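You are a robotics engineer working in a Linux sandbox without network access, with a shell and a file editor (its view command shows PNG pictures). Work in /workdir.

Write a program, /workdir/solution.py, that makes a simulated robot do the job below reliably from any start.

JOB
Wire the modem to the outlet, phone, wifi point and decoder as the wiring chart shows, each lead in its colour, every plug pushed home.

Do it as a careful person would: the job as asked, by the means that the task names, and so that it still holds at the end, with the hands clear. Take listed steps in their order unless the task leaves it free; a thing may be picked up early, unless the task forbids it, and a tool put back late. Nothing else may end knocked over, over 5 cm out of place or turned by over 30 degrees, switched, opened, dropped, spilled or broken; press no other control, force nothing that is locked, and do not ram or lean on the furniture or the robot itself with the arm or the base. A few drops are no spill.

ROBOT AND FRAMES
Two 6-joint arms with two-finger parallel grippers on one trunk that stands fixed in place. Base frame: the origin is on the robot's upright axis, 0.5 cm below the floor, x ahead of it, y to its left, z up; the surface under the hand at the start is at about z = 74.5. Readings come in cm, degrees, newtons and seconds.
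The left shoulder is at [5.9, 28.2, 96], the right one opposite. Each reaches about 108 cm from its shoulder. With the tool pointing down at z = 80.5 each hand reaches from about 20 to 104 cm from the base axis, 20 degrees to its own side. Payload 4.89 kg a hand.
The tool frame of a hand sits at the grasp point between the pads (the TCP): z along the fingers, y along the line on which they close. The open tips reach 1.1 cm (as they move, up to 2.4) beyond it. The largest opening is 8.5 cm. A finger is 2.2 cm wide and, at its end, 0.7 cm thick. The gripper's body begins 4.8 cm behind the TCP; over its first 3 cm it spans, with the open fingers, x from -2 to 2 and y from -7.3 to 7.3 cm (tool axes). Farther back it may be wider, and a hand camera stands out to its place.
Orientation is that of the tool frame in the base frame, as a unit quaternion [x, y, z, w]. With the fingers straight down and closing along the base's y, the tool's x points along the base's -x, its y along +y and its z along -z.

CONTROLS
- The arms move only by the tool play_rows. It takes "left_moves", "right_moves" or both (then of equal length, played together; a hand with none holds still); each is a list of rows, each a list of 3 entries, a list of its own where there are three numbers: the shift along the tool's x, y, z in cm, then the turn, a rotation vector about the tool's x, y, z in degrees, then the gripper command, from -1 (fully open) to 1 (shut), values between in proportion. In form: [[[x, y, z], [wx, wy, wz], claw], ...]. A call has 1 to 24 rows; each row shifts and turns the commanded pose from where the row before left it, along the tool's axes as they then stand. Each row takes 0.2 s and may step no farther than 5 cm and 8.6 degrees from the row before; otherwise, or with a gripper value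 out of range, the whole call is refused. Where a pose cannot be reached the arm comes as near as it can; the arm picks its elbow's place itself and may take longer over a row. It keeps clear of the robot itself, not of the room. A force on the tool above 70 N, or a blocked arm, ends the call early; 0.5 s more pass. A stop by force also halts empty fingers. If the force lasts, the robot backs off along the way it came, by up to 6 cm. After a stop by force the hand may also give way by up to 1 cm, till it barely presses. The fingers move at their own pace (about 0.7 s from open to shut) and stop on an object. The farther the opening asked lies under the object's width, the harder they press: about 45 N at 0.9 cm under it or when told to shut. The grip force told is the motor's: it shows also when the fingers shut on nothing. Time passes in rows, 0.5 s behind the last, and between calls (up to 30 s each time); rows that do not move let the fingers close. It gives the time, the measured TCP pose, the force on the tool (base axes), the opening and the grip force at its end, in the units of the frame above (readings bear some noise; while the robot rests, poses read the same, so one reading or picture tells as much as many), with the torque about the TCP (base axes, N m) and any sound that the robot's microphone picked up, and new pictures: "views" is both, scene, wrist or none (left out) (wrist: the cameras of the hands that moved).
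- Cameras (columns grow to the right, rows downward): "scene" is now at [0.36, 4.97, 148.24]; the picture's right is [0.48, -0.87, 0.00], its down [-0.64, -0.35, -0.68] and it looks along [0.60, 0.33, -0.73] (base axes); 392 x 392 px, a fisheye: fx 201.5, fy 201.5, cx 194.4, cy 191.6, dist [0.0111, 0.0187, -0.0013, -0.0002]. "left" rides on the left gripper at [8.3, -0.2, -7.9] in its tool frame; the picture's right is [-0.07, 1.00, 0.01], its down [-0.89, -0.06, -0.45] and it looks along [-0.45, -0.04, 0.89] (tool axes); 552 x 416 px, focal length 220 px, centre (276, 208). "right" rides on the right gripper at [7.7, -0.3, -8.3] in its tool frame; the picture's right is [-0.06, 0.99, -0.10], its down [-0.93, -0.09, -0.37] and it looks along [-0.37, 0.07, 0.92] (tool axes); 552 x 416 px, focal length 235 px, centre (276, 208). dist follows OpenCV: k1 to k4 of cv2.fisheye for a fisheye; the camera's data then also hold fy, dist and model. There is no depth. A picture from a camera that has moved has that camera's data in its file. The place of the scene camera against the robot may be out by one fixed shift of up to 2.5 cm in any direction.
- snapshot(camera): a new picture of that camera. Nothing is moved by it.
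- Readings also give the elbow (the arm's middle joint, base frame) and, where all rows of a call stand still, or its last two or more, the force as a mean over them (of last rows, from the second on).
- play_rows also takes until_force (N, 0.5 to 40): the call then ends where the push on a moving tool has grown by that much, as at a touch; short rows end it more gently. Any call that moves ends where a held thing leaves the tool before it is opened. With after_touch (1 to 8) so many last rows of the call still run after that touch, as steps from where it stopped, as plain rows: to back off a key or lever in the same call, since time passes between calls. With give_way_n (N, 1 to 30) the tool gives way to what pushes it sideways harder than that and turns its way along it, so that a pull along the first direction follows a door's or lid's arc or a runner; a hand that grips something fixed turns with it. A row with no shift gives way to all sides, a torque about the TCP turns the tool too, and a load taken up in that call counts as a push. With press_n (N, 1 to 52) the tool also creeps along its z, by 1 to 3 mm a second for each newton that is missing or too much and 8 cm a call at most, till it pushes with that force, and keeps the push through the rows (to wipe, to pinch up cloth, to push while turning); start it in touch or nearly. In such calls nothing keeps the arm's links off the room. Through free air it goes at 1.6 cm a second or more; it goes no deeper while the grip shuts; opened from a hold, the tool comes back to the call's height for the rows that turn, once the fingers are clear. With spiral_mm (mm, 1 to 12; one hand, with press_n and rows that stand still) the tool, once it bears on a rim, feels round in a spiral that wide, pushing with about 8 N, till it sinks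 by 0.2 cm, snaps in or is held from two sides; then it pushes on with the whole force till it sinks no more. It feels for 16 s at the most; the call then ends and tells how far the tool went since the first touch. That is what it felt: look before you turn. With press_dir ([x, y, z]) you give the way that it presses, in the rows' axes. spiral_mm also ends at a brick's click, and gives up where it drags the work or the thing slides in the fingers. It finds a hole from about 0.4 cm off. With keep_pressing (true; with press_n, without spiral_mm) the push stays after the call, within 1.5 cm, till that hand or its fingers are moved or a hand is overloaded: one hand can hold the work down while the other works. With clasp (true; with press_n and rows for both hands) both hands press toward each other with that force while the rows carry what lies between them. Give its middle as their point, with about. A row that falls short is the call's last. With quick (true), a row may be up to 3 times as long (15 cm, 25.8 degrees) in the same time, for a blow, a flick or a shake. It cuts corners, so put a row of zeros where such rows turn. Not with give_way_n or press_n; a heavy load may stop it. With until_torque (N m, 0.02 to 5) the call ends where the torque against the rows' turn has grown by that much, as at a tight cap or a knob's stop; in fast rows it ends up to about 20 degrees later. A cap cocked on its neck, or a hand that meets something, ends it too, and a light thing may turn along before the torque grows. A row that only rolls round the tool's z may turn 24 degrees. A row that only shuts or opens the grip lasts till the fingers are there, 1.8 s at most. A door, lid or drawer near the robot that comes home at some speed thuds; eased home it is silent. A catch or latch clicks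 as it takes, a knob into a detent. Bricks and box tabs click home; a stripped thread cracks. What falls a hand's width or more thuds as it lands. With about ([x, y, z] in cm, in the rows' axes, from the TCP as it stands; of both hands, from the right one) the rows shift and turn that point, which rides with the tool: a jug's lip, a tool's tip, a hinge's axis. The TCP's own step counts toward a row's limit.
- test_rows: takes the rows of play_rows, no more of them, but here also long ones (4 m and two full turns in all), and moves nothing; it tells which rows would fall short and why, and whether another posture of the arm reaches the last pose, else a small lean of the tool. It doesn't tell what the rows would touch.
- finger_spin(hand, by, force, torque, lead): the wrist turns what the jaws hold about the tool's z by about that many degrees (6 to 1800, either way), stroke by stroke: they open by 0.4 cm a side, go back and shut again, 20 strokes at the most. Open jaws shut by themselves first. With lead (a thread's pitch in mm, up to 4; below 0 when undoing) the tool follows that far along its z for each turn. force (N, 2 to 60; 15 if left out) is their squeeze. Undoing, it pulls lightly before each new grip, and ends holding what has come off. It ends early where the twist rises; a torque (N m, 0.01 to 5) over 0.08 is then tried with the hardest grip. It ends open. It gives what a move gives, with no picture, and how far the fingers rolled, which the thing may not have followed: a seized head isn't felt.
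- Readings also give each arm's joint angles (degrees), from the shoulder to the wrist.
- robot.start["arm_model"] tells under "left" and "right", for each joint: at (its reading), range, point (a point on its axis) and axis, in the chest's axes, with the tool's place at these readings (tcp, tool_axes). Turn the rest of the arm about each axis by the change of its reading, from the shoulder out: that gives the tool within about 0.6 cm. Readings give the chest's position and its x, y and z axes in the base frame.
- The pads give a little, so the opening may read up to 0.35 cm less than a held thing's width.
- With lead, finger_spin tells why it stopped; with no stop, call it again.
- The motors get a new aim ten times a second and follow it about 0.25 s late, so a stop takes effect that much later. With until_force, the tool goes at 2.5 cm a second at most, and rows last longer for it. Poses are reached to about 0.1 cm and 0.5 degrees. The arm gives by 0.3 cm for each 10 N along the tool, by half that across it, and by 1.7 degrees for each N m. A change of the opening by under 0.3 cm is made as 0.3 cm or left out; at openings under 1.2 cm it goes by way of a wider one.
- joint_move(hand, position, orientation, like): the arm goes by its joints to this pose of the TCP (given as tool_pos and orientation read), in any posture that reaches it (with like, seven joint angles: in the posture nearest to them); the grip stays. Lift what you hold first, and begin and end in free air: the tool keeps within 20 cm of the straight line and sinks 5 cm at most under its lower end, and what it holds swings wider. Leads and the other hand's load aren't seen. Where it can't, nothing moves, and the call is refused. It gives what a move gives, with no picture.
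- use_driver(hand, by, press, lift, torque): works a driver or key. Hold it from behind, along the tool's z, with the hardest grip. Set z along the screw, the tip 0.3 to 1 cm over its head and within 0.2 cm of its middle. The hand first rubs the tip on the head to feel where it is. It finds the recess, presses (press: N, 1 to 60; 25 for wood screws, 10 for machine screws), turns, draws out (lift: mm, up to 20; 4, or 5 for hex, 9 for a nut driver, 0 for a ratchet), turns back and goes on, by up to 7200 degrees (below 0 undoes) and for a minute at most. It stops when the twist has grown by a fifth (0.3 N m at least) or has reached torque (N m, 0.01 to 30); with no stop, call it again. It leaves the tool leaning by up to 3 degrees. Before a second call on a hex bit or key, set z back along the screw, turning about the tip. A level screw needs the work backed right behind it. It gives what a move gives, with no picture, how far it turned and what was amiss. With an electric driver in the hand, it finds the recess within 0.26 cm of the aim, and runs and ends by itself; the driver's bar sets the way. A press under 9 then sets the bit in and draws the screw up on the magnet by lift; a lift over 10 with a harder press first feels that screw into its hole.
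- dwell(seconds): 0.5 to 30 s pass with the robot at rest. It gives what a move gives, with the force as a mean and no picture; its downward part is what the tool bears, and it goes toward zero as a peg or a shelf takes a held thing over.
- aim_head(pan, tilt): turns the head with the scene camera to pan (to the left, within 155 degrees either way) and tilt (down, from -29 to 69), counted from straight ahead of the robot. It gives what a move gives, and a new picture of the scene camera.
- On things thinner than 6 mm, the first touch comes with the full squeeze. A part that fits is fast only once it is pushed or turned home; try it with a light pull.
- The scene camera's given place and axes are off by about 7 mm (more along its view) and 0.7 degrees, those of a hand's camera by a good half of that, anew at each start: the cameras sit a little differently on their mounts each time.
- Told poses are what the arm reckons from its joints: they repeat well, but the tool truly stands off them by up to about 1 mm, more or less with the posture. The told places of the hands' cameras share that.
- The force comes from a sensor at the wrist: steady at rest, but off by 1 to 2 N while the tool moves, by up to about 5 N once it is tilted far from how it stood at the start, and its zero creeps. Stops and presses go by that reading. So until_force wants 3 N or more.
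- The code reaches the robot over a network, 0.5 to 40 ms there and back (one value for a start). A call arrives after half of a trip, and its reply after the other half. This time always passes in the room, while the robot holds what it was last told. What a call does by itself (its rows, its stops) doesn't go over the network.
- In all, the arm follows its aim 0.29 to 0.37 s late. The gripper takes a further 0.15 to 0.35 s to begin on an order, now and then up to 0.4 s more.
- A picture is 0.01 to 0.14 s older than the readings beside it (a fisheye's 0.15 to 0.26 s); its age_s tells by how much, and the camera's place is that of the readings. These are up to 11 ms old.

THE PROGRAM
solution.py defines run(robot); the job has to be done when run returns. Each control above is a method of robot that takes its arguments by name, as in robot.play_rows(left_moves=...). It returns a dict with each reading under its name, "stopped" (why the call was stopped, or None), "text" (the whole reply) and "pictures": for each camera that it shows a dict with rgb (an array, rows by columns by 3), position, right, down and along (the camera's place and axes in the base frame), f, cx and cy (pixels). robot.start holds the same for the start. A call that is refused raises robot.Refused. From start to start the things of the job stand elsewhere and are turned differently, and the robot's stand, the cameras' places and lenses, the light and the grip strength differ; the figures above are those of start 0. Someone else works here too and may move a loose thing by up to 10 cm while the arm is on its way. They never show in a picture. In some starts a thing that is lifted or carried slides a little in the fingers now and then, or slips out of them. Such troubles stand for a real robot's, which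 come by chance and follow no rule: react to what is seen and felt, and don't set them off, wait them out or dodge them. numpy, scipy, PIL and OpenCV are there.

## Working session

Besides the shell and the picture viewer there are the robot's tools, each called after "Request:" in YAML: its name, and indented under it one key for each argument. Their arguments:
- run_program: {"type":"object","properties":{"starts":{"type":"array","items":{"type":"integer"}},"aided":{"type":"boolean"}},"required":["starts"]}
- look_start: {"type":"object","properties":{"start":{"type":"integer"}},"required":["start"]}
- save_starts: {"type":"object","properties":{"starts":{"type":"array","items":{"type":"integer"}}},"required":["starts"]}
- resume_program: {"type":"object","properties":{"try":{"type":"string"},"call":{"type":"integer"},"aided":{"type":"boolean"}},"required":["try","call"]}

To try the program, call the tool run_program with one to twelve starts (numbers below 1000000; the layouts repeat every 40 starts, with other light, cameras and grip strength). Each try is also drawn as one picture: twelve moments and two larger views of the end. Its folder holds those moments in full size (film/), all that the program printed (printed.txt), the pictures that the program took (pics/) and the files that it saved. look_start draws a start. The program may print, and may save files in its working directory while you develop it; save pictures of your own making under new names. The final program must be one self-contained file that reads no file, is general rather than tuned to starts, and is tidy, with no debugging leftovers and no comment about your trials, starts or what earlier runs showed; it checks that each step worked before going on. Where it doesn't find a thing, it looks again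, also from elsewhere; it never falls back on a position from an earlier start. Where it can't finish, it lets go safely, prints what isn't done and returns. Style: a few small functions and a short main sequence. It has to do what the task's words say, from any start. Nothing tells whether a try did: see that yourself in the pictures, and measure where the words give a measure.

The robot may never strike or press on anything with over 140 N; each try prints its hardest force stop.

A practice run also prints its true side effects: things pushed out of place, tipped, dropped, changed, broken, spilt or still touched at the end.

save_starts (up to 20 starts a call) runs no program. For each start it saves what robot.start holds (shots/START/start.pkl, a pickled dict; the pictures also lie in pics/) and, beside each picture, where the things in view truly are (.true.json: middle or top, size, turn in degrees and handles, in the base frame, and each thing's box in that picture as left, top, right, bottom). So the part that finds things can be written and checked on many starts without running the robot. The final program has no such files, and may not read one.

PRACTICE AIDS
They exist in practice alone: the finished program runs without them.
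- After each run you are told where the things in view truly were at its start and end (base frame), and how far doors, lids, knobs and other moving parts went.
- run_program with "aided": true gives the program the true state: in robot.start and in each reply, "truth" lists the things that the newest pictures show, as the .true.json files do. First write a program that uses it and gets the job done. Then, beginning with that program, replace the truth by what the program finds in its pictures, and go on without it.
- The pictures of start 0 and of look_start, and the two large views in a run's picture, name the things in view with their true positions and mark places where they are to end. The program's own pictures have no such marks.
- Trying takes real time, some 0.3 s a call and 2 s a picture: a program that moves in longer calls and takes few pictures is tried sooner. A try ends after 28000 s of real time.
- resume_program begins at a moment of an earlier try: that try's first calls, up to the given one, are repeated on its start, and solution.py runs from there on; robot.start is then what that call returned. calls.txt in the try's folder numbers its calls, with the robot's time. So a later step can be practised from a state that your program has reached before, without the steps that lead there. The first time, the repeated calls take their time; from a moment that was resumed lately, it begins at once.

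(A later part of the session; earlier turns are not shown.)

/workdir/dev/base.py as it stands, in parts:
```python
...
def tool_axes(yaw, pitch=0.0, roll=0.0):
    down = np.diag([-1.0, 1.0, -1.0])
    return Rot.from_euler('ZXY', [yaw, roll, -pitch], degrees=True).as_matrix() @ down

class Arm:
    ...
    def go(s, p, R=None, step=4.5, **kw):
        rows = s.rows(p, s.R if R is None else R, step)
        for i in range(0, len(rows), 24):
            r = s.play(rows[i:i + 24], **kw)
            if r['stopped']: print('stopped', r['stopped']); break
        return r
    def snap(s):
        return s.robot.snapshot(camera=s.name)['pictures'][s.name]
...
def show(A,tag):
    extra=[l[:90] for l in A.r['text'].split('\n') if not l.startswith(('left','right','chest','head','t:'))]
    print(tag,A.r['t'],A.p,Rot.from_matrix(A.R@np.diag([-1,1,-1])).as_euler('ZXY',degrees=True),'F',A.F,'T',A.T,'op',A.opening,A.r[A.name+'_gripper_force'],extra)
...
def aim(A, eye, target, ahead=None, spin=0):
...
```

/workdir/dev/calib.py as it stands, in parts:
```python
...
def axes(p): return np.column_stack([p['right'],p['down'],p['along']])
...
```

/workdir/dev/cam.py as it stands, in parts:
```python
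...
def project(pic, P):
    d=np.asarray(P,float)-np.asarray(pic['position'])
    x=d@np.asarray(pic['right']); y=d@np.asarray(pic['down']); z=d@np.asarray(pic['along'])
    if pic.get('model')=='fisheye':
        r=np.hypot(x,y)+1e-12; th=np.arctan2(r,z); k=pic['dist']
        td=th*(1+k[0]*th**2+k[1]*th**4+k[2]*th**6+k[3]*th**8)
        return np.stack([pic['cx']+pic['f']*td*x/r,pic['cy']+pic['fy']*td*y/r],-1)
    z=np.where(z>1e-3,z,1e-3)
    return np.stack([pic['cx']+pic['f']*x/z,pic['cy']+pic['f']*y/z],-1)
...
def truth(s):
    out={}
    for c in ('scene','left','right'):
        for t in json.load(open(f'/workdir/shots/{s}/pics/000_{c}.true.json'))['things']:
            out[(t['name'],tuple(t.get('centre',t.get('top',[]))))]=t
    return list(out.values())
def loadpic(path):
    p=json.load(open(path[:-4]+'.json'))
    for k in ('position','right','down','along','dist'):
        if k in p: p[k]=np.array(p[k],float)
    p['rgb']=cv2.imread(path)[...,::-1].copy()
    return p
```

View /workdir/v/a.png

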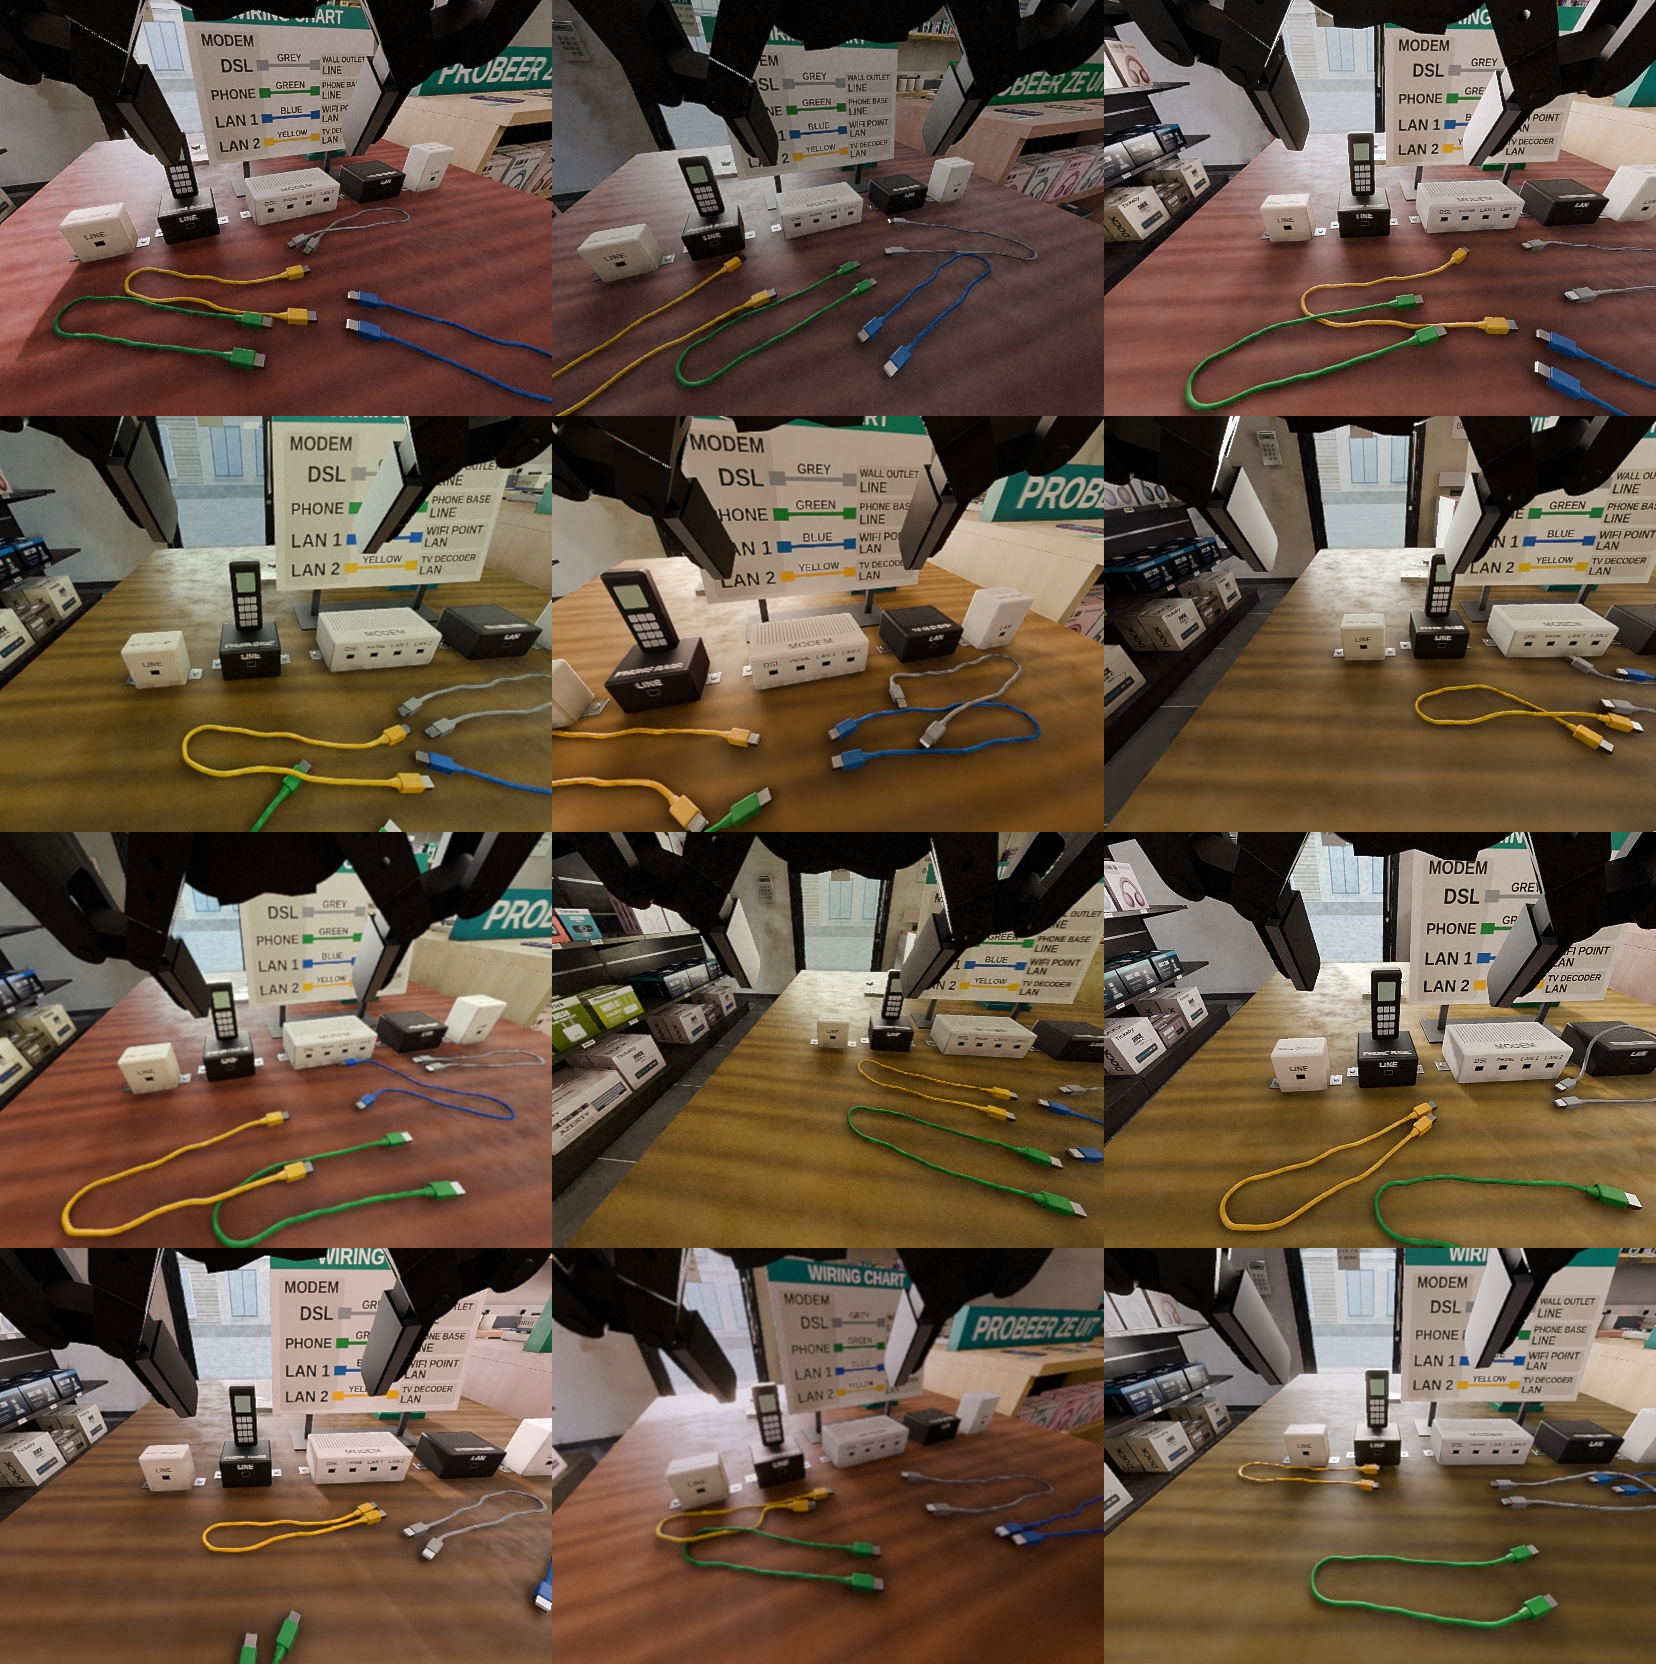

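View /workdir/v/b.png

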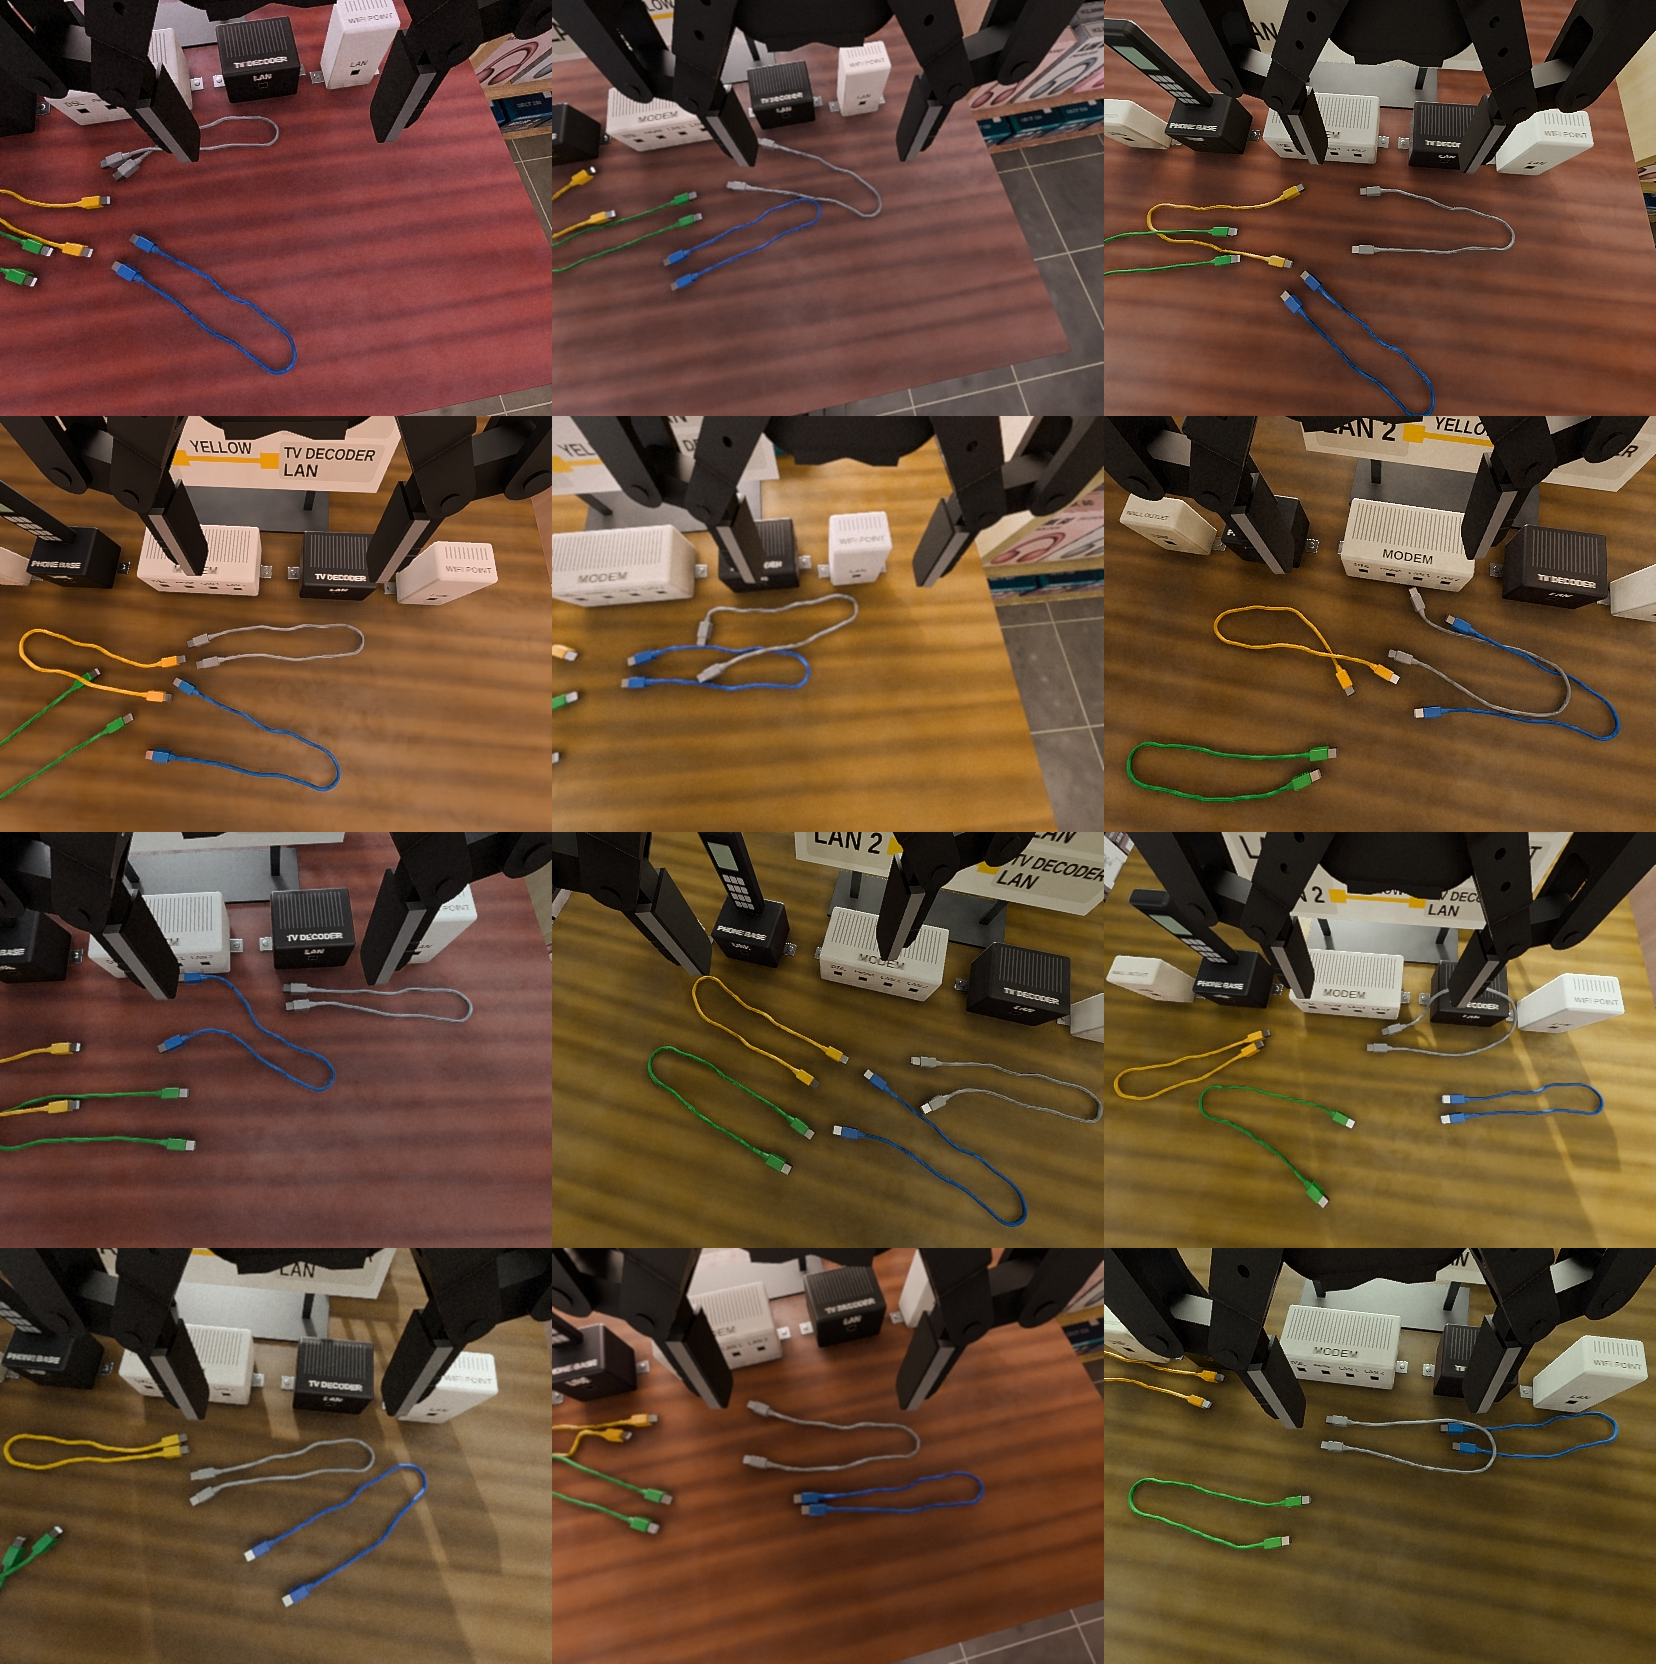

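```bash
cd /workdir/dev; cat > p1.py <<'E'
import itertools

import cv2
import numpy as np
from scipy.optimize import least_squares
from scipy.spatial.transform import Rotation

UP = np.array([0.0, 0.0, 1.0])
PORT_PITCH = 4.0
SOCKET = (1.3, 0.95)


def unit(v):
    return v / np.linalg.norm(v, axis=-1, keepdims=True)


def heading(yaw):
    return np.array([np.cos(np.radians(yaw)), np.sin(np.radians(yaw)), 0.0])


def span(reach, step):
    n = round(reach / step)
    return np.arange(-n, n + 1) * step


class View:
    """A hand camera's picture, with the camera's place corrected for its mount error."""

    def __init__(self, picture, error=np.zeros(6)):
        told = np.column_stack([picture[k] for k in ("right", "down", "along")])
        self.picture, self.rgb, self.f = picture, picture["rgb"], picture["f"]
        self.middle = np.array([picture["cx"], picture["cy"]]) - 0.5
        self.eye = picture["position"] + told @ error[:3]
        self.axes = told @ Rotation.from_rotvec(error[3:], degrees=True).as_matrix()

    def pixels(self, points):
        local = (points - self.eye) @ self.axes
        return self.middle + self.f * local[..., :2] / np.maximum(local[..., 2:], 1e-3)

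    def rays(self, pixels):
        return unit(np.insert((pixels - self.middle) / self.f, 2, 1.0, axis=-1) @ self.axes.T)

    def sample(self, image, grid):
        return cv2.remap(image, self.pixels(grid).astype(np.float32), None, cv2.INTER_LINEAR)

    def grey(self):
        return cv2.cvtColor(self.rgb, cv2.COLOR_RGB2GRAY)


def epipolar_error(a, b, in_a, in_b):
    base, ray_a, ray_b = unit(b.eye - a.eye), a.rays(in_a), b.rays(in_b)
    across_a, across_b = np.cross(base, ray_a), np.cross(base, ray_b)
    return a.f * (across_a * ray_b).sum(1) / np.sqrt((across_a ** 2 + across_b ** 2).sum(1))


def mount_error(views):
    """The shift and turn of a camera on its mount that make its pictures agree best."""
    sift = cv2.SIFT_create(contrastThreshold=0.02, enable_precise_upscale=True)
    marks = [(view, *sift.detectAndCompute(view.grey(), None)) for view in views]
    pairs = []
    for (a, keys_a, looks_a), (b, keys_b, looks_b) in itertools.combinations(marks, 2):
        matches = [m for m, rival in cv2.BFMatcher().knnMatch(looks_a, looks_b, k=2)
                   if m.distance < 0.8 * rival.distance]
        in_a = np.reshape([keys_a[m.queryIdx].pt for m in matches], (-1, 2))
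        in_b = np.reshape([keys_b[m.trainIdx].pt for m in matches], (-1, 2))
        keep = (abs(epipolar_error(a, b, in_a, in_b)) < 12) & (np.linalg.norm(in_a - in_b, axis=1) > 4)
        pairs.append((a.picture, b.picture, in_a[keep], in_b[keep]))

    def misfit(error):
        return np.concatenate([epipolar_error(View(a, error), View(b, error), in_a, in_b)
                               for a, b, in_a, in_b in pairs] + [error])

    error = np.zeros(6)
    for scale in (3.0, 1.0, 0.4):
        error = least_squares(misfit, error, loss="cauchy", f_scale=scale).x
    return error


def pattern(cell, half_width, half_height, boxes):
    """A template of boxes, each given as (y, z, width, height, brightness)."""
    y, z = np.meshgrid(span(half_width, cell), span(half_height, cell))
    image = sum(value * np.clip((w / 2 - abs(y - at_y)) / cell + 0.5, 0, 1) * np.clip((h / 2 - abs(z - at_z)) / cell + 0.5, 0, 1)
                for at_y, at_z, w, h, value in boxes)
    return cv2.GaussianBlur(image.astype(np.float32), None, max(0.07 / cell, 0.7))


def sweep(views, template, cell, centre, yaws, reach, slack=0):
    """Score, place and yaw of the upright face on which all views best show the template."""
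    greys = [view.grey().astype(np.float32) for view in views]
    rows, columns = np.array(template.shape) // 2
    y, z = np.meshgrid(span(reach[1] + columns * cell, cell), span(reach[2] + rows * cell, cell))
    best = (-1.0, centre, yaws[0])
    for yaw, depth in itertools.product(yaws, span(reach[0], cell * (2 + slack))):
        grid = centre + depth * heading(yaw) + y[..., None] * heading(yaw + 90) + z[..., None] * UP
        scores = [cv2.matchTemplate(view.sample(grey, grid), template, cv2.TM_CCOEFF_NORMED)
                  for view, grey in zip(views, greys)]
        score = np.mean([0.2 * s + 0.8 * cv2.dilate(s, np.ones((2 * slack + 1,) * 2)) for s in scores], 0)
        row, column = np.unravel_index(score.argmax(), score.shape)
        if score[row, column] > best[0]:
            best = (score[row, column], grid[row + rows, column + columns], yaw)
    return best


def find_modem(views):
    ports = (np.arange(4) - 1.5) * PORT_PITCH
    template = pattern(0.2, 7.6, 2.0, [(y, 0, *SOCKET, -1) for y in ports] + [(y, 1.5, 2.7, 0.8, -0.3) for y in ports])
    return sweep(views, template, 0.2, np.array([85.0, 0.0, 78.1]), span(28, 4), (22, 40, 1.6), slack=2)
E
cat > t2.py <<'E'
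from cam import *; from p1 import *; import glob,time
np.set_printoptions(suppress=True,precision=2,linewidth=150)
for s in range(12):
    V=[View(loadpic(sorted(glob.glob(f'../runs/005_start{s}/pics/*{h}.png'))[1])) for h in ('left','right')]
    t=time.time(); r=find_modem(V); tz=np.median([t['foot_top_z'][0] for t in truth(s) if 'plug' in t['name']])
    print(s,r,round(r[1][2]-tz,2),round(time.time()-t,1))
E
python3 t2.py
```

```text
0 (np.float32(0.78545284), array([84.79,  7.24, 78.5 ]), np.int64(8)) 4.0 1.3
1 (np.float32(0.7848623), array([83.08, 12.88, 76.9 ]), np.int64(12)) 3.8 1.2
2 (np.float32(0.7948023), array([79.79, -5.65, 77.5 ]), np.int64(-4)) 3.4 1.2
3 (np.float32(0.7347742), array([75.09, -4.12, 77.3 ]), np.int64(-4)) 3.4 1.2
4 (np.float32(0.80958205), array([73.47, 15.83, 78.1 ]), np.int64(4)) 3.3 1.2
5 (np.float32(0.49641472), array([ 75.8 , -19.51,  77.1 ]), np.int64(-8)) 4.0 1.2
6 (np.float32(0.7875706), array([80.17,  0.26, 77.1 ]), np.int64(4)) 3.6 1.3
7 (np.float32(0.75672174), array([ 79.04, -23.68,  77.1 ]), np.int64(-16)) 3.1 1.3
8 (np.float32(0.7336635), array([74.7 , -9.71, 77.1 ]), np.int64(-4)) 3.9 1.3
9 (np.float32(0.7834871), array([79.16, -3.2 , 77.3 ]), np.int64(-4)) 3.4 1.3
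10 (np.float32(0.75691664), array([85.55,  0.99, 78.5 ]), np.int64(16)) 3.9 1.3
11 (np.float32(0.7765694), array([82.93, -9.  , 78.1 ]), np.int64(-8)) 3.5 1.3
```

```bash
cd /workdir; cat dev/base.py dev/p1.py > solution.py; cat >> solution.py <<'E'
def run(robot):
    L, R = Arm(robot,'left'), Arm(robot,'right')
    D={'truth':robot.start['truth']}
    V=[]
    for A,s in ((L,1),(R,-1)):
        A.go(*aim(A,[45,18*s,102],[85,8*s,82])); V.append(View(A.snap()))
    sc,M,yaw=find_modem(V); print(sc,M,yaw); D['modem']=(M,yaw); D['coarse']=[v.picture for v in V]
    n,l=heading(yaw),heading(yaw+90)
    R.go([38,-40,108],tool_axes(0))
    for A,s in ((L,1),(R,-1)):
        P=D[A.name]=[]
        for back,side,up,at,spin in ((19,-12,12,0,0),(16,0,22,0,0),(23,0,13,0,45),(23,4,13,0,-45),(19,14,10,4,0),(19,16,9,26,0),(19,28,9,28,0),(19,40,9,30,0)):
            p,Rr=aim(A,M-back*n+side*s*l+up*UP,M+at*s*l+2*UP,spin=spin)
            A.go(p,Rr); P.append(A.snap())
            if np.linalg.norm(A.p-p)>.3: show(A,'short')
        for back,side in ((14,20),(28,12)):
            p=M-back*n+side*s*l+20*UP
            A.go(p,tool_axes(yaw,-5)); P.append(A.snap())
        plugs=[t for t in D['truth'] if 'plug' in t['name'] and (t['name'][:4] in ('gree','yell'))==(s==1)]
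        for t in plugs:
            c=np.array(t['centre']); c=c-n*max(0,(c-M)@n+5)
            for side in (-4,4):
                A.go(c+n+side*l+8*UP,tool_axes(yaw,-15)); P.append(A.snap()); P[-1]['plug']=t
        A.go([38,40*s,108],tool_axes(0))
    for k in ('left','right','coarse'):
        for p in D[k]: p['rgb']=cv2.imencode('.png',p['rgb'])[1]
    pickle.dump(D,open('D.pkl','wb'))
E
df -h /workdir | tail -1
```

```text
/dev/vda        252G  1.6G   80G   2% /
```

Request:
run_program:
  starts: [3,4,5,6,8,9,10,12,14,21,23,27]
  aided: true

```text
start 3: the program ran to its end; ended at 80 s after 79 calls; force stops 0; side effects: none; picture: runs/006_start3/film.png
truly, at the start (base frame, cm): grey lead middle [66.8, -18.7, 74.2]; grey plug middle [63.3, -5.4, 74.5], turned 13.0 degrees; grey plug middle [66.9, -3.6, 74.5], turned 21.0 degrees; green lead middle [48.8, 22.6, 74.2]; green plug middle [54.1, 8.0, 74.5], turned -150.0 degrees; green plug middle [60.6, 14.2, 74.5], turned -143.0 degrees; blue lead middle [50.5, -14.2, 74.2]; blue plug middle [49.8, 1.0, 74.5], turned -7.0 degrees; blue plug middle [59.6, -1.9, 74.5], turned -28.0 degrees; yellow lead middle [63.6, 15.6, 74.6]; yellow plug middle [58.2, 2.4, 74.7], turned 173.0 degrees; yellow plug middle [63.5, 0.9, 74.5], turned -168.0 degrees
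truly, at the end (base frame, cm): grey lead middle [66.8, -18.7, 74.2]; grey plug middle [63.3, -5.4, 74.5], turned 13.0 degrees; grey plug middle [66.9, -3.6, 74.5], turned 21.0 degrees; green lead middle [48.8, 22.6, 74.2]; green plug middle [54.1, 8.0, 74.5], turned -150.0 degrees; green plug middle [60.6, 14.2, 74.5], turned -143.0 degrees; blue lead middle [50.5, -14.2, 74.2]; blue plug middle [49.8, 1.0, 74.5], turned -7.0 degrees; blue plug middle [59.6, -1.9, 74.5], turned -28.0 degrees; yellow lead middle [63.6, 15.6, 74.6]; yellow plug middle [58.2, 2.4, 74.7], turned 173.0 degrees; yellow plug middle [63.5, 0.9, 74.5], turned -168.0 degrees
0.7418964 [75.1  -3.92 77.3 ] -4

start 4: the program ran to its end; ended at 76 s after 79 calls; force stops 0; side effects: none; picture: runs/006_start4/film.png
truly, at the start (base frame, cm): grey lead middle [70.6, -10.1, 75.2]; grey plug middle [62.5, 1.3, 75.5], turned 28.0 degrees; grey plug middle [69.0, 3.4, 75.5], turned 85.0 degrees; green lead middle [51.7, 37.8, 75.1]; green plug middle [50.4, 24.0, 75.5], turned -166.0 degrees; green plug middle [58.3, 23.4, 75.5], turned -158.0 degrees; blue lead middle [63.3, -1.9, 75.1]; blue plug middle [61.1, 12.5, 75.5], turned 3.0 degrees; blue plug middle [64.8, 12.3, 75.5], turned 20.0 degrees; yellow lead middle [66.2, 40.8, 75.1]; yellow plug middle [58.8, 29.1, 75.5], turned 141.0 degrees; yellow plug middle [65.7, 25.2, 75.5], turned 161.0 degrees
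truly, at the end (base frame, cm): grey lead middle [70.6, -10.1, 75.2]; grey plug middle [62.5, 1.3, 75.5], turned 28.0 degrees; grey plug middle [69.0, 3.4, 75.5], turned 85.0 degrees; green lead middle [51.7, 37.8, 75.1]; green plug middle [50.4, 24.0, 75.5], turned -166.0 degrees; green plug middle [58.3, 23.4, 75.5], turned -158.0 degrees; blue lead middle [63.3, -1.9, 75.1]; blue plug middle [61.1, 12.5, 75.5], turned 3.0 degrees; blue plug middle [64.8, 12.3, 75.5], turned 20.0 degrees; yellow lead middle [66.2, 40.8, 75.1]; yellow plug middle [58.8, 29.1, 75.5], turned 141.0 degrees; yellow plug middle [65.7, 25.2, 75.5], turned 161.0 degrees
0.8202357 [73.45 16.03 78.1 ] 4
short 43.7 [63.48 20.21 88.31] [-30.29   0.57 -38.71] F [-2.4 -0.6 -0.1] T [ 0.05 -0.34  0.17] op 8.5 0.0 []

start 5: the program ran to its end; ended at 81 s after 79 calls; force stops 0; side effects: none; picture: runs/006_start5/film.png
truly, at the start (base frame, cm): grey lead middle [62.2, -33.3, 73.8]; grey plug middle [64.1, -19.6, 73.9], turned -18.0 degrees; grey plug middle [72.7, -22.0, 74.0], turned -68.0 degrees; green lead middle [48.8, 7.0, 73.5]; green plug middle [47.8, -6.1, 73.8], turned -157.0 degrees; green plug middle [51.1, -8.2, 73.8], turned -174.0 degrees; blue lead middle [58.7, -39.5, 73.5]; blue plug middle [56.5, -23.4, 73.8], turned 4.0 degrees; blue plug middle [69.0, -28.4, 73.9], turned -29.0 degrees; yellow lead middle [67.3, -2.1, 73.7]; yellow plug middle [61.9, -16.9, 73.9], turned 151.0 degrees; yellow plug middle [60.9, -11.2, 73.8], turned 120.0 degrees
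truly, at the end (base frame, cm): grey lead middle [62.2, -33.3, 73.8]; grey plug middle [64.1, -19.6, 73.9], turned -18.0 degrees; grey plug middle [72.7, -22.0, 74.0], turned -68.0 degrees; green lead middle [48.8, 7.0, 73.5]; green plug middle [47.8, -6.1, 73.8], turned -157.0 degrees; green plug middle [51.1, -8.2, 73.8], turned -174.0 degrees; blue lead middle [58.7, -39.5, 73.5]; blue plug middle [56.5, -23.4, 73.8], turned 4.0 degrees; blue plug middle [69.0, -28.4, 73.9], turned -29.0 degrees; yellow lead middle [67.3, -2.1, 73.7]; yellow plug middle [61.9, -16.9, 73.9], turned 151.0 degrees; yellow plug middle [60.9, -11.2, 73.8], turned 120.0 degrees
0.48539138 [ 75.82 -19.31  77.1 ] -8

start 6: the program ran to its end; ended at 81 s after 79 calls; force stops 0; side effects: none; picture: runs/006_start6/film.png
truly, at the start (base frame, cm): grey lead middle [76.1, -33.7, 73.8]; grey plug middle [75.3, -19.5, 74.2], turned 7.0 degrees; grey plug middle [78.0, -19.1, 74.2], turned -3.0 degrees; green lead middle [58.7, 12.2, 73.8]; green plug middle [55.8, -3.0, 74.2], turned 175.0 degrees; green plug middle [62.4, -1.5, 74.2], turned -179.0 degrees; blue lead middle [70.2, -14.1, 73.8]; blue plug middle [69.5, -1.0, 74.2], turned 26.0 degrees; blue plug middle [79.8, -2.9, 74.2], turned 3.0 degrees; yellow lead middle [62.4, 28.5, 73.9]; yellow plug middle [60.6, 13.6, 74.2], turned -173.0 degrees; yellow plug middle [68.7, 14.9, 74.2], turned -175.0 degrees
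truly, at the end (base frame, cm): grey lead middle [76.1, -33.7, 73.8]; grey plug middle [75.3, -19.5, 74.2], turned 7.0 degrees; grey plug middle [78.0, -19.1, 74.2], turned -3.0 degrees; green lead middle [58.7, 12.2, 73.8]; green plug middle [55.8, -3.0, 74.2], turned 175.0 degrees; green plug middle [62.4, -1.5, 74.2], turned -179.0 degrees; blue lead middle [70.2, -14.1, 73.8]; blue plug middle [69.5, -1.0, 74.2], turned 26.0 degrees; blue plug middle [79.8, -2.9, 74.2], turned 3.0 degrees; yellow lead middle [62.4, 28.5, 73.9]; yellow plug middle [60.6, 13.6, 74.2], turned -173.0 degrees; yellow plug middle [68.7, 14.9, 74.2], turned -175.0 degrees
0.8018626 [80.17  0.26 76.9 ] 4
short 49.1 [70.27  5.71 86.92] [-28.07  -4.4  -39.02] F [-1.4 -0.4 -0.3] T [ 0.1  -0.23  0.16] op 8.51 0.0 []

start 8: the program ran to its end; ended at 83 s after 79 calls; force stops 0; side effects: none; picture: runs/006_start8/film.png
truly, at the start (base frame, cm): grey lead middle [72.4, -29.2, 76.7]; grey plug middle [68.8, -15.4, 73.9], turned -1.0 degrees; grey plug middle [72.4, -18.1, 73.9], turned 17.0 degrees; green lead middle [56.6, 5.7, 73.5]; green plug middle [45.2, -5.5, 73.9], turned 141.0 degrees; green plug middle [56.4, -9.1, 73.9], turned 154.0 degrees; blue lead middle [59.4, -43.2, 73.5]; blue plug middle [56.7, -28.6, 73.9], turned 7.0 degrees; blue plug middle [59.8, -28.9, 73.9], turned 1.0 degrees; yellow lead middle [64.3, 21.5, 73.5]; yellow plug middle [68.3, 8.4, 73.9], turned -149.0 degrees; yellow plug middle [70.8, 7.6, 73.9], turned -159.0 degrees
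truly, at the end (base frame, cm): grey lead middle [72.4, -29.2, 76.7]; green lead middle [56.6, 5.7, 73.5]; green plug middle [45.2, -5.5, 73.9], turned 141.0 degrees; green plug middle [56.4, -9.1, 73.9], turned 154.0 degrees; blue lead middle [59.4, -43.2, 73.5]; blue plug middle [56.7, -28.6, 73.9], turned 7.0 degrees; blue plug middle [59.8, -28.9, 73.9], turned 1.0 degrees; yellow lead middle [64.3, 21.5, 73.5]; yellow plug middle [68.3, 8.4, 73.9], turned -149.0 degrees; yellow plug middle [70.8, 7.6, 73.9], turned -159.0 degrees
0.73184574 [74.71 -9.51 77.1 ] -4

start 9: the program ran to its end; ended at 80 s after 75 calls; force stops 0; side effects: none; picture: runs/006_start9/film.png
truly, at the start (base frame, cm): grey lead middle [69.3, -20.0, 74.2]; grey plug middle [64.5, -6.1, 74.6], turned 29.0 degrees; grey plug middle [67.6, -5.9, 74.6], turned 11.0 degrees; green lead middle [48.7, 27.8, 74.4]; green plug middle [56.5, 19.6, 74.6], turned -105.0 degrees; green plug middle [58.0, 15.5, 74.7], turned -127.0 degrees; blue lead middle [61.6, -29.1, 74.2]; blue plug middle [57.1, -14.2, 74.6], turned 28.0 degrees; yellow lead middle [71.1, 13.6, 74.2]; yellow plug middle [71.1, -0.9, 74.6], turned -171.0 degrees; yellow plug middle [72.8, -0.5, 74.6], turned -164.0 degrees
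truly, at the end (base frame, cm): grey lead middle [69.3, -20.0, 74.2]; grey plug middle [64.5, -6.1, 74.6], turned 29.0 degrees; grey plug middle [67.6, -5.9, 74.6], turned 11.0 degrees; green lead middle [48.7, 27.8, 74.4]; green plug middle [56.5, 19.6, 74.6], turned -105.0 degrees; green plug middle [58.0, 15.5, 74.7], turned -127.0 degrees; blue lead middle [61.6, -29.1, 74.2]; blue plug middle [51.4, -19.3, 74.6], turned 27.0 degrees; blue plug middle [57.1, -14.2, 74.6], turned 28.0 degrees; yellow lead middle [71.1, 13.6, 74.2]; yellow plug middle [71.1, -0.9, 74.6], turned -171.0 degrees; yellow plug middle [72.8, -0.5, 74.6], turned -164.0 degrees
0.7937027 [79.16 -3.2  77.1 ] -4
short 48.7 [69.27  2.51 87.12] [-38.75  -2.54 -36.96] F [-2.3  0.3 -1.5] T [-0.07 -0.42  0.13] op 8.51 0.0 []

start 10: the program ran to its end; ended at 77 s after 79 calls; force stops 0; side effects: none; picture: runs/006_start10/film.png
truly, at the start (base frame, cm): grey lead middle [72.0, -19.1, 74.9]; grey plug middle [68.9, -4.9, 75.3], turned -13.0 degrees; grey plug middle [78.0, -4.8, 75.3], turned -22.0 degrees; green lead middle [66.1, 24.8, 75.1]; green plug middle [59.6, 11.7, 75.3], turned 163.0 degrees; green plug middle [63.7, 10.3, 75.3], turned 163.0 degrees; blue lead middle [63.5, -28.0, 74.9]; blue plug middle [61.5, -14.2, 75.3], turned 0.0 degrees; blue plug middle [63.3, -13.0, 75.3], turned 4.0 degrees; yellow lead middle [73.2, 30.1, 75.1]; yellow plug middle [73.5, 18.5, 75.5], turned 174.0 degrees; yellow plug middle [76.1, 14.8, 75.3], turned -173.0 degrees
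truly, at the end (base frame, cm): grey lead middle [72.0, -19.1, 74.9]; grey plug middle [68.9, -4.9, 75.3], turned -13.0 degrees; grey plug middle [78.0, -4.8, 75.3], turned -22.0 degrees; green lead middle [66.1, 24.8, 75.1]; green plug middle [59.6, 11.7, 75.3], turned 163.0 degrees; green plug middle [63.7, 10.3, 75.3], turned 163.0 degrees; blue lead middle [63.5, -28.0, 74.9]; blue plug middle [61.5, -14.2, 75.3], turned 0.0 degrees; blue plug middle [63.3, -13.0, 75.3], turned 4.0 degrees; yellow lead middle [73.2, 30.1, 75.1]; yellow plug middle [73.5, 18.5, 75.5], turned 174.0 degrees; yellow plug middle [76.1, 14.8, 75.3], turned -173.0 degrees
0.7473816 [86.37  1.02 78.1 ] 16

start 12: the program ran to its end; ended at 81 s after 79 calls; force stops 0; side effects: none; picture: runs/006_start12/film.png
truly, at the start (base frame, cm): grey lead middle [80.7, -10.0, 75.2]; grey plug middle [74.2, 4.1, 75.5], turned 45.0 degrees; grey plug middle [75.3, -1.1, 75.4], turned 74.0 degrees; green lead middle [49.6, 40.4, 75.0]; green plug middle [56.2, 26.5, 75.4], turned -147.0 degrees; green plug middle [57.8, 29.6, 75.4], turned -163.0 degrees; blue lead middle [66.8, -0.4, 75.0]; blue plug middle [57.9, 11.4, 75.4], turned 22.0 degrees; blue plug middle [65.8, 15.2, 75.4], turned 12.0 degrees; yellow lead middle [59.0, 43.9, 75.0]; yellow plug middle [64.2, 28.9, 75.4], turned -137.0 degrees; yellow plug middle [73.4, 38.0, 75.4], turned -130.0 degrees
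truly, at the end (base frame, cm): grey lead middle [80.7, -10.0, 75.2]; grey plug middle [74.2, 4.1, 75.5], turned 45.0 degrees; grey plug middle [75.3, -1.1, 75.4], turned 74.0 degrees; green lead middle [49.6, 40.4, 75.0]; green plug middle [56.2, 26.5, 75.4], turned -147.0 degrees; green plug middle [57.8, 29.6, 75.4], turned -163.0 degrees; blue lead middle [66.8, -0.4, 75.0]; blue plug middle [57.9, 11.4, 75.4], turned 22.0 degrees; blue plug middle [65.8, 15.2, 75.4], turned 12.0 degrees; yellow lead middle [59.0, 43.9, 75.0]; yellow plug middle [64.2, 28.9, 75.4], turned -137.0 degrees; yellow plug middle [73.4, 38.0, 75.4], turned -130.0 degrees
0.8273069 [83.97 18.84 78.9 ] 8
short 44.1 [74.25 23.19 90.17] [-22.42   4.67 -44.2 ] F [-0.6 -0.2  1.4] T [0.05 0.01 0.03] op 8.53 0.0 []

start 14: the program ran to its end; ended at 81 s after 79 calls; force stops 0; side effects: none; picture: runs/006_start14/film.png
truly, at the start (base frame, cm): grey lead middle [75.0, -39.0, 74.2]; grey plug middle [71.9, -25.2, 74.5], turned -7.0 degrees; grey plug middle [81.4, -24.4, 74.5], turned -18.0 degrees; green lead middle [70.0, 3.2, 74.2]; green plug middle [69.5, -10.4, 74.5], turned -167.0 degrees; green plug middle [74.3, -11.5, 74.5], turned -172.0 degrees; blue lead middle [63.9, -40.1, 74.2]; blue plug middle [59.2, -26.7, 74.5], turned -2.0 degrees; blue plug middle [63.1, -25.3, 74.5], turned 20.0 degrees; yellow lead middle [74.4, 15.3, 74.2]; yellow plug middle [72.8, 0.7, 74.5], turned -178.0 degrees; yellow plug middle [77.2, 0.9, 74.5], turned -178.0 degrees
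truly, at the end (base frame, cm): grey lead middle [75.0, -39.0, 74.2]; grey plug middle [71.9, -25.2, 74.5], turned -7.0 degrees; grey plug middle [81.4, -24.4, 74.5], turned -18.0 degrees; green lead middle [70.0, 3.2, 74.2]; green plug middle [69.5, -10.4, 74.5], turned -167.0 degrees; green plug middle [74.3, -11.5, 74.5], turned -172.0 degrees; blue lead middle [63.9, -40.1, 74.2]; blue plug middle [59.2, -26.7, 74.5], turned -2.0 degrees; blue plug middle [63.1, -25.3, 74.5], turned 20.0 degrees; yellow lead middle [74.4, 15.3, 74.2]; yellow plug middle [72.8, 0.7, 74.5], turned -178.0 degrees; yellow plug middle [77.2, 0.9, 74.5], turned -178.0 degrees
0.8536822 [ 85.23 -15.58  77.1 ] -8
short 44.6 [76.53 -8.27 88.09] [-40.01   2.95 -42.01] F [-1.1  0.2 -1.5] T [-0.13 -0.21 -0.04] op 8.51 0.0 []

start 21: the program ran to its end; ended at 79 s after 79 calls; force stops 0; side effects: none; picture: runs/006_start21/film.png
truly, at the start (base frame, cm): grey lead middle [67.6, 0.7, 74.5]; grey plug middle [72.7, 13.4, 74.4], turned -30.0 degrees; grey plug middle [74.7, 13.9, 74.4], turned -21.0 degrees; green lead middle [49.5, 38.6, 74.0]; green plug middle [51.9, 24.1, 74.4], turned -162.0 degrees; green plug middle [58.6, 26.5, 74.4], turned -143.0 degrees; blue lead middle [75.1, -4.7, 74.0]; blue plug middle [62.8, 3.5, 74.4], turned 48.0 degrees; blue plug middle [65.8, 6.7, 74.4], turned 48.0 degrees; yellow lead middle [59.2, 45.9, 74.0]; yellow plug middle [63.1, 31.6, 74.4], turned -153.0 degrees; yellow plug middle [69.7, 35.1, 74.4], turned -141.0 degrees
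truly, at the end (base frame, cm): grey lead middle [67.6, 0.7, 74.5]; grey plug middle [72.7, 13.4, 74.4], turned -30.0 degrees; grey plug middle [74.7, 13.9, 74.4], turned -21.0 degrees; green lead middle [49.5, 38.6, 74.0]; green plug middle [51.9, 24.1, 74.4], turned -162.0 degrees; green plug middle [58.6, 26.5, 74.4], turned -143.0 degrees; blue lead middle [75.1, -4.7, 74.0]; blue plug middle [62.8, 3.5, 74.4], turned 48.0 degrees; blue plug middle [65.8, 6.7, 74.4], turned 48.0 degrees; yellow lead middle [59.2, 45.9, 74.0]; yellow plug middle [63.1, 31.6, 74.4], turned -153.0 degrees; yellow plug middle [69.7, 35.1, 74.4], turned -141.0 degrees
0.6810789 [79.43 26.21 77.5 ] 12

start 23: the program ran to its end; ended at 76 s after 79 calls; force stops 0; side effects: none; picture: runs/006_start23/film.png
truly, at the start (base frame, cm): grey lead middle [73.0, 19.3, 75.2]; grey plug middle [63.9, 25.7, 75.2], turned 68.0 degrees; grey plug middle [62.5, 28.8, 75.5], turned 3.0 degrees; green lead middle [58.0, 46.1, 74.9]; green plug middle [56.1, 31.5, 75.2], turned 180.0 degrees; green plug middle [60.3, 31.7, 75.2], turned -177.0 degrees; blue lead middle [76.8, 7.5, 74.8]; blue plug middle [64.7, 16.0, 75.2], turned 46.0 degrees; blue plug middle [67.8, 19.1, 75.2], turned 46.0 degrees; yellow lead middle [67.4, 41.9, 74.9]; yellow plug middle [76.0, 30.0, 75.2], turned -137.0 degrees; yellow plug middle [79.2, 33.1, 75.2], turned -134.0 degrees
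truly, at the end (base frame, cm): grey lead middle [73.0, 19.3, 75.2]; grey plug middle [63.9, 25.7, 75.2], turned 68.0 degrees; grey plug middle [62.5, 28.8, 75.5], turned 3.0 degrees; green lead middle [58.0, 46.1, 74.9]; blue lead middle [76.8, 7.5, 74.8]; blue plug middle [64.7, 16.0, 75.2], turned 46.0 degrees; blue plug middle [67.8, 19.1, 75.2], turned 46.0 degrees; yellow lead middle [67.4, 41.9, 74.9]; yellow plug middle [76.0, 30.0, 75.2], turned -137.0 degrees; yellow plug middle [79.2, 33.1, 75.2], turned -134.0 degrees
0.76712716 [83.82 30.25 78.5 ] 16
short 44.5 [71.13 29.82 90.08] [-16.27  -0.75 -39.54] F [ 0.1 -0.9  0.6] T [0.13 0.08 0.06] op 8.51 0.1 []
short 45.5 [72.33 29.47 90.9 ] [ -9.98  -1.92 -34.86] F [ 0.1 -0.9  0. ] T [0.11 0.02 0.06] op 8.51 0.0 []

start 27: the program ran to its end; ended at 78 s after 79 calls; force stops 0; side effects: none; picture: runs/006_start27/film.png
truly, at the start (base frame, cm): grey lead middle [74.3, -31.8, 75.1]; grey plug middle [76.7, -16.0, 75.5], turned -14.0 degrees; grey plug middle [83.5, -21.6, 75.5], turned -17.0 degrees; green lead middle [64.8, 1.9, 75.2]; green plug middle [62.1, -12.8, 75.5], turned 175.0 degrees; green plug middle [66.1, -12.0, 75.5], turned 173.0 degrees; blue lead middle [53.5, -34.4, 75.1]; blue plug middle [60.9, -21.0, 75.7], turned -8.0 degrees; blue plug middle [62.6, -25.3, 75.5], turned -17.0 degrees; yellow lead middle [79.1, 3.6, 75.1]; yellow plug middle [75.3, -10.6, 75.5], turned 178.0 degrees; yellow plug middle [78.0, -10.5, 75.5], turned 159.0 degrees
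truly, at the end (base frame, cm): grey lead middle [74.3, -31.8, 75.1]; grey plug middle [76.7, -16.0, 75.5], turned -14.0 degrees; grey plug middle [83.5, -21.6, 75.5], turned -17.0 degrees; green lead middle [64.8, 1.9, 75.2]; green plug middle [62.1, -12.8, 75.5], turned 175.0 degrees; green plug middle [66.1, -12.0, 75.5], turned 173.0 degrees; blue lead middle [53.5, -34.4, 75.1]; blue plug middle [60.9, -21.0, 75.7], turned -8.0 degrees; blue plug middle [62.6, -25.3, 75.5], turned -17.0 degrees; yellow lead middle [79.1, 3.6, 75.1]; yellow plug middle [75.3, -10.6, 75.5], turned 178.0 degrees; yellow plug middle [78.0, -10.5, 75.5], turned 159.0 degrees
0.77828896 [ 85.97 -16.09  77.9 ] -8
```

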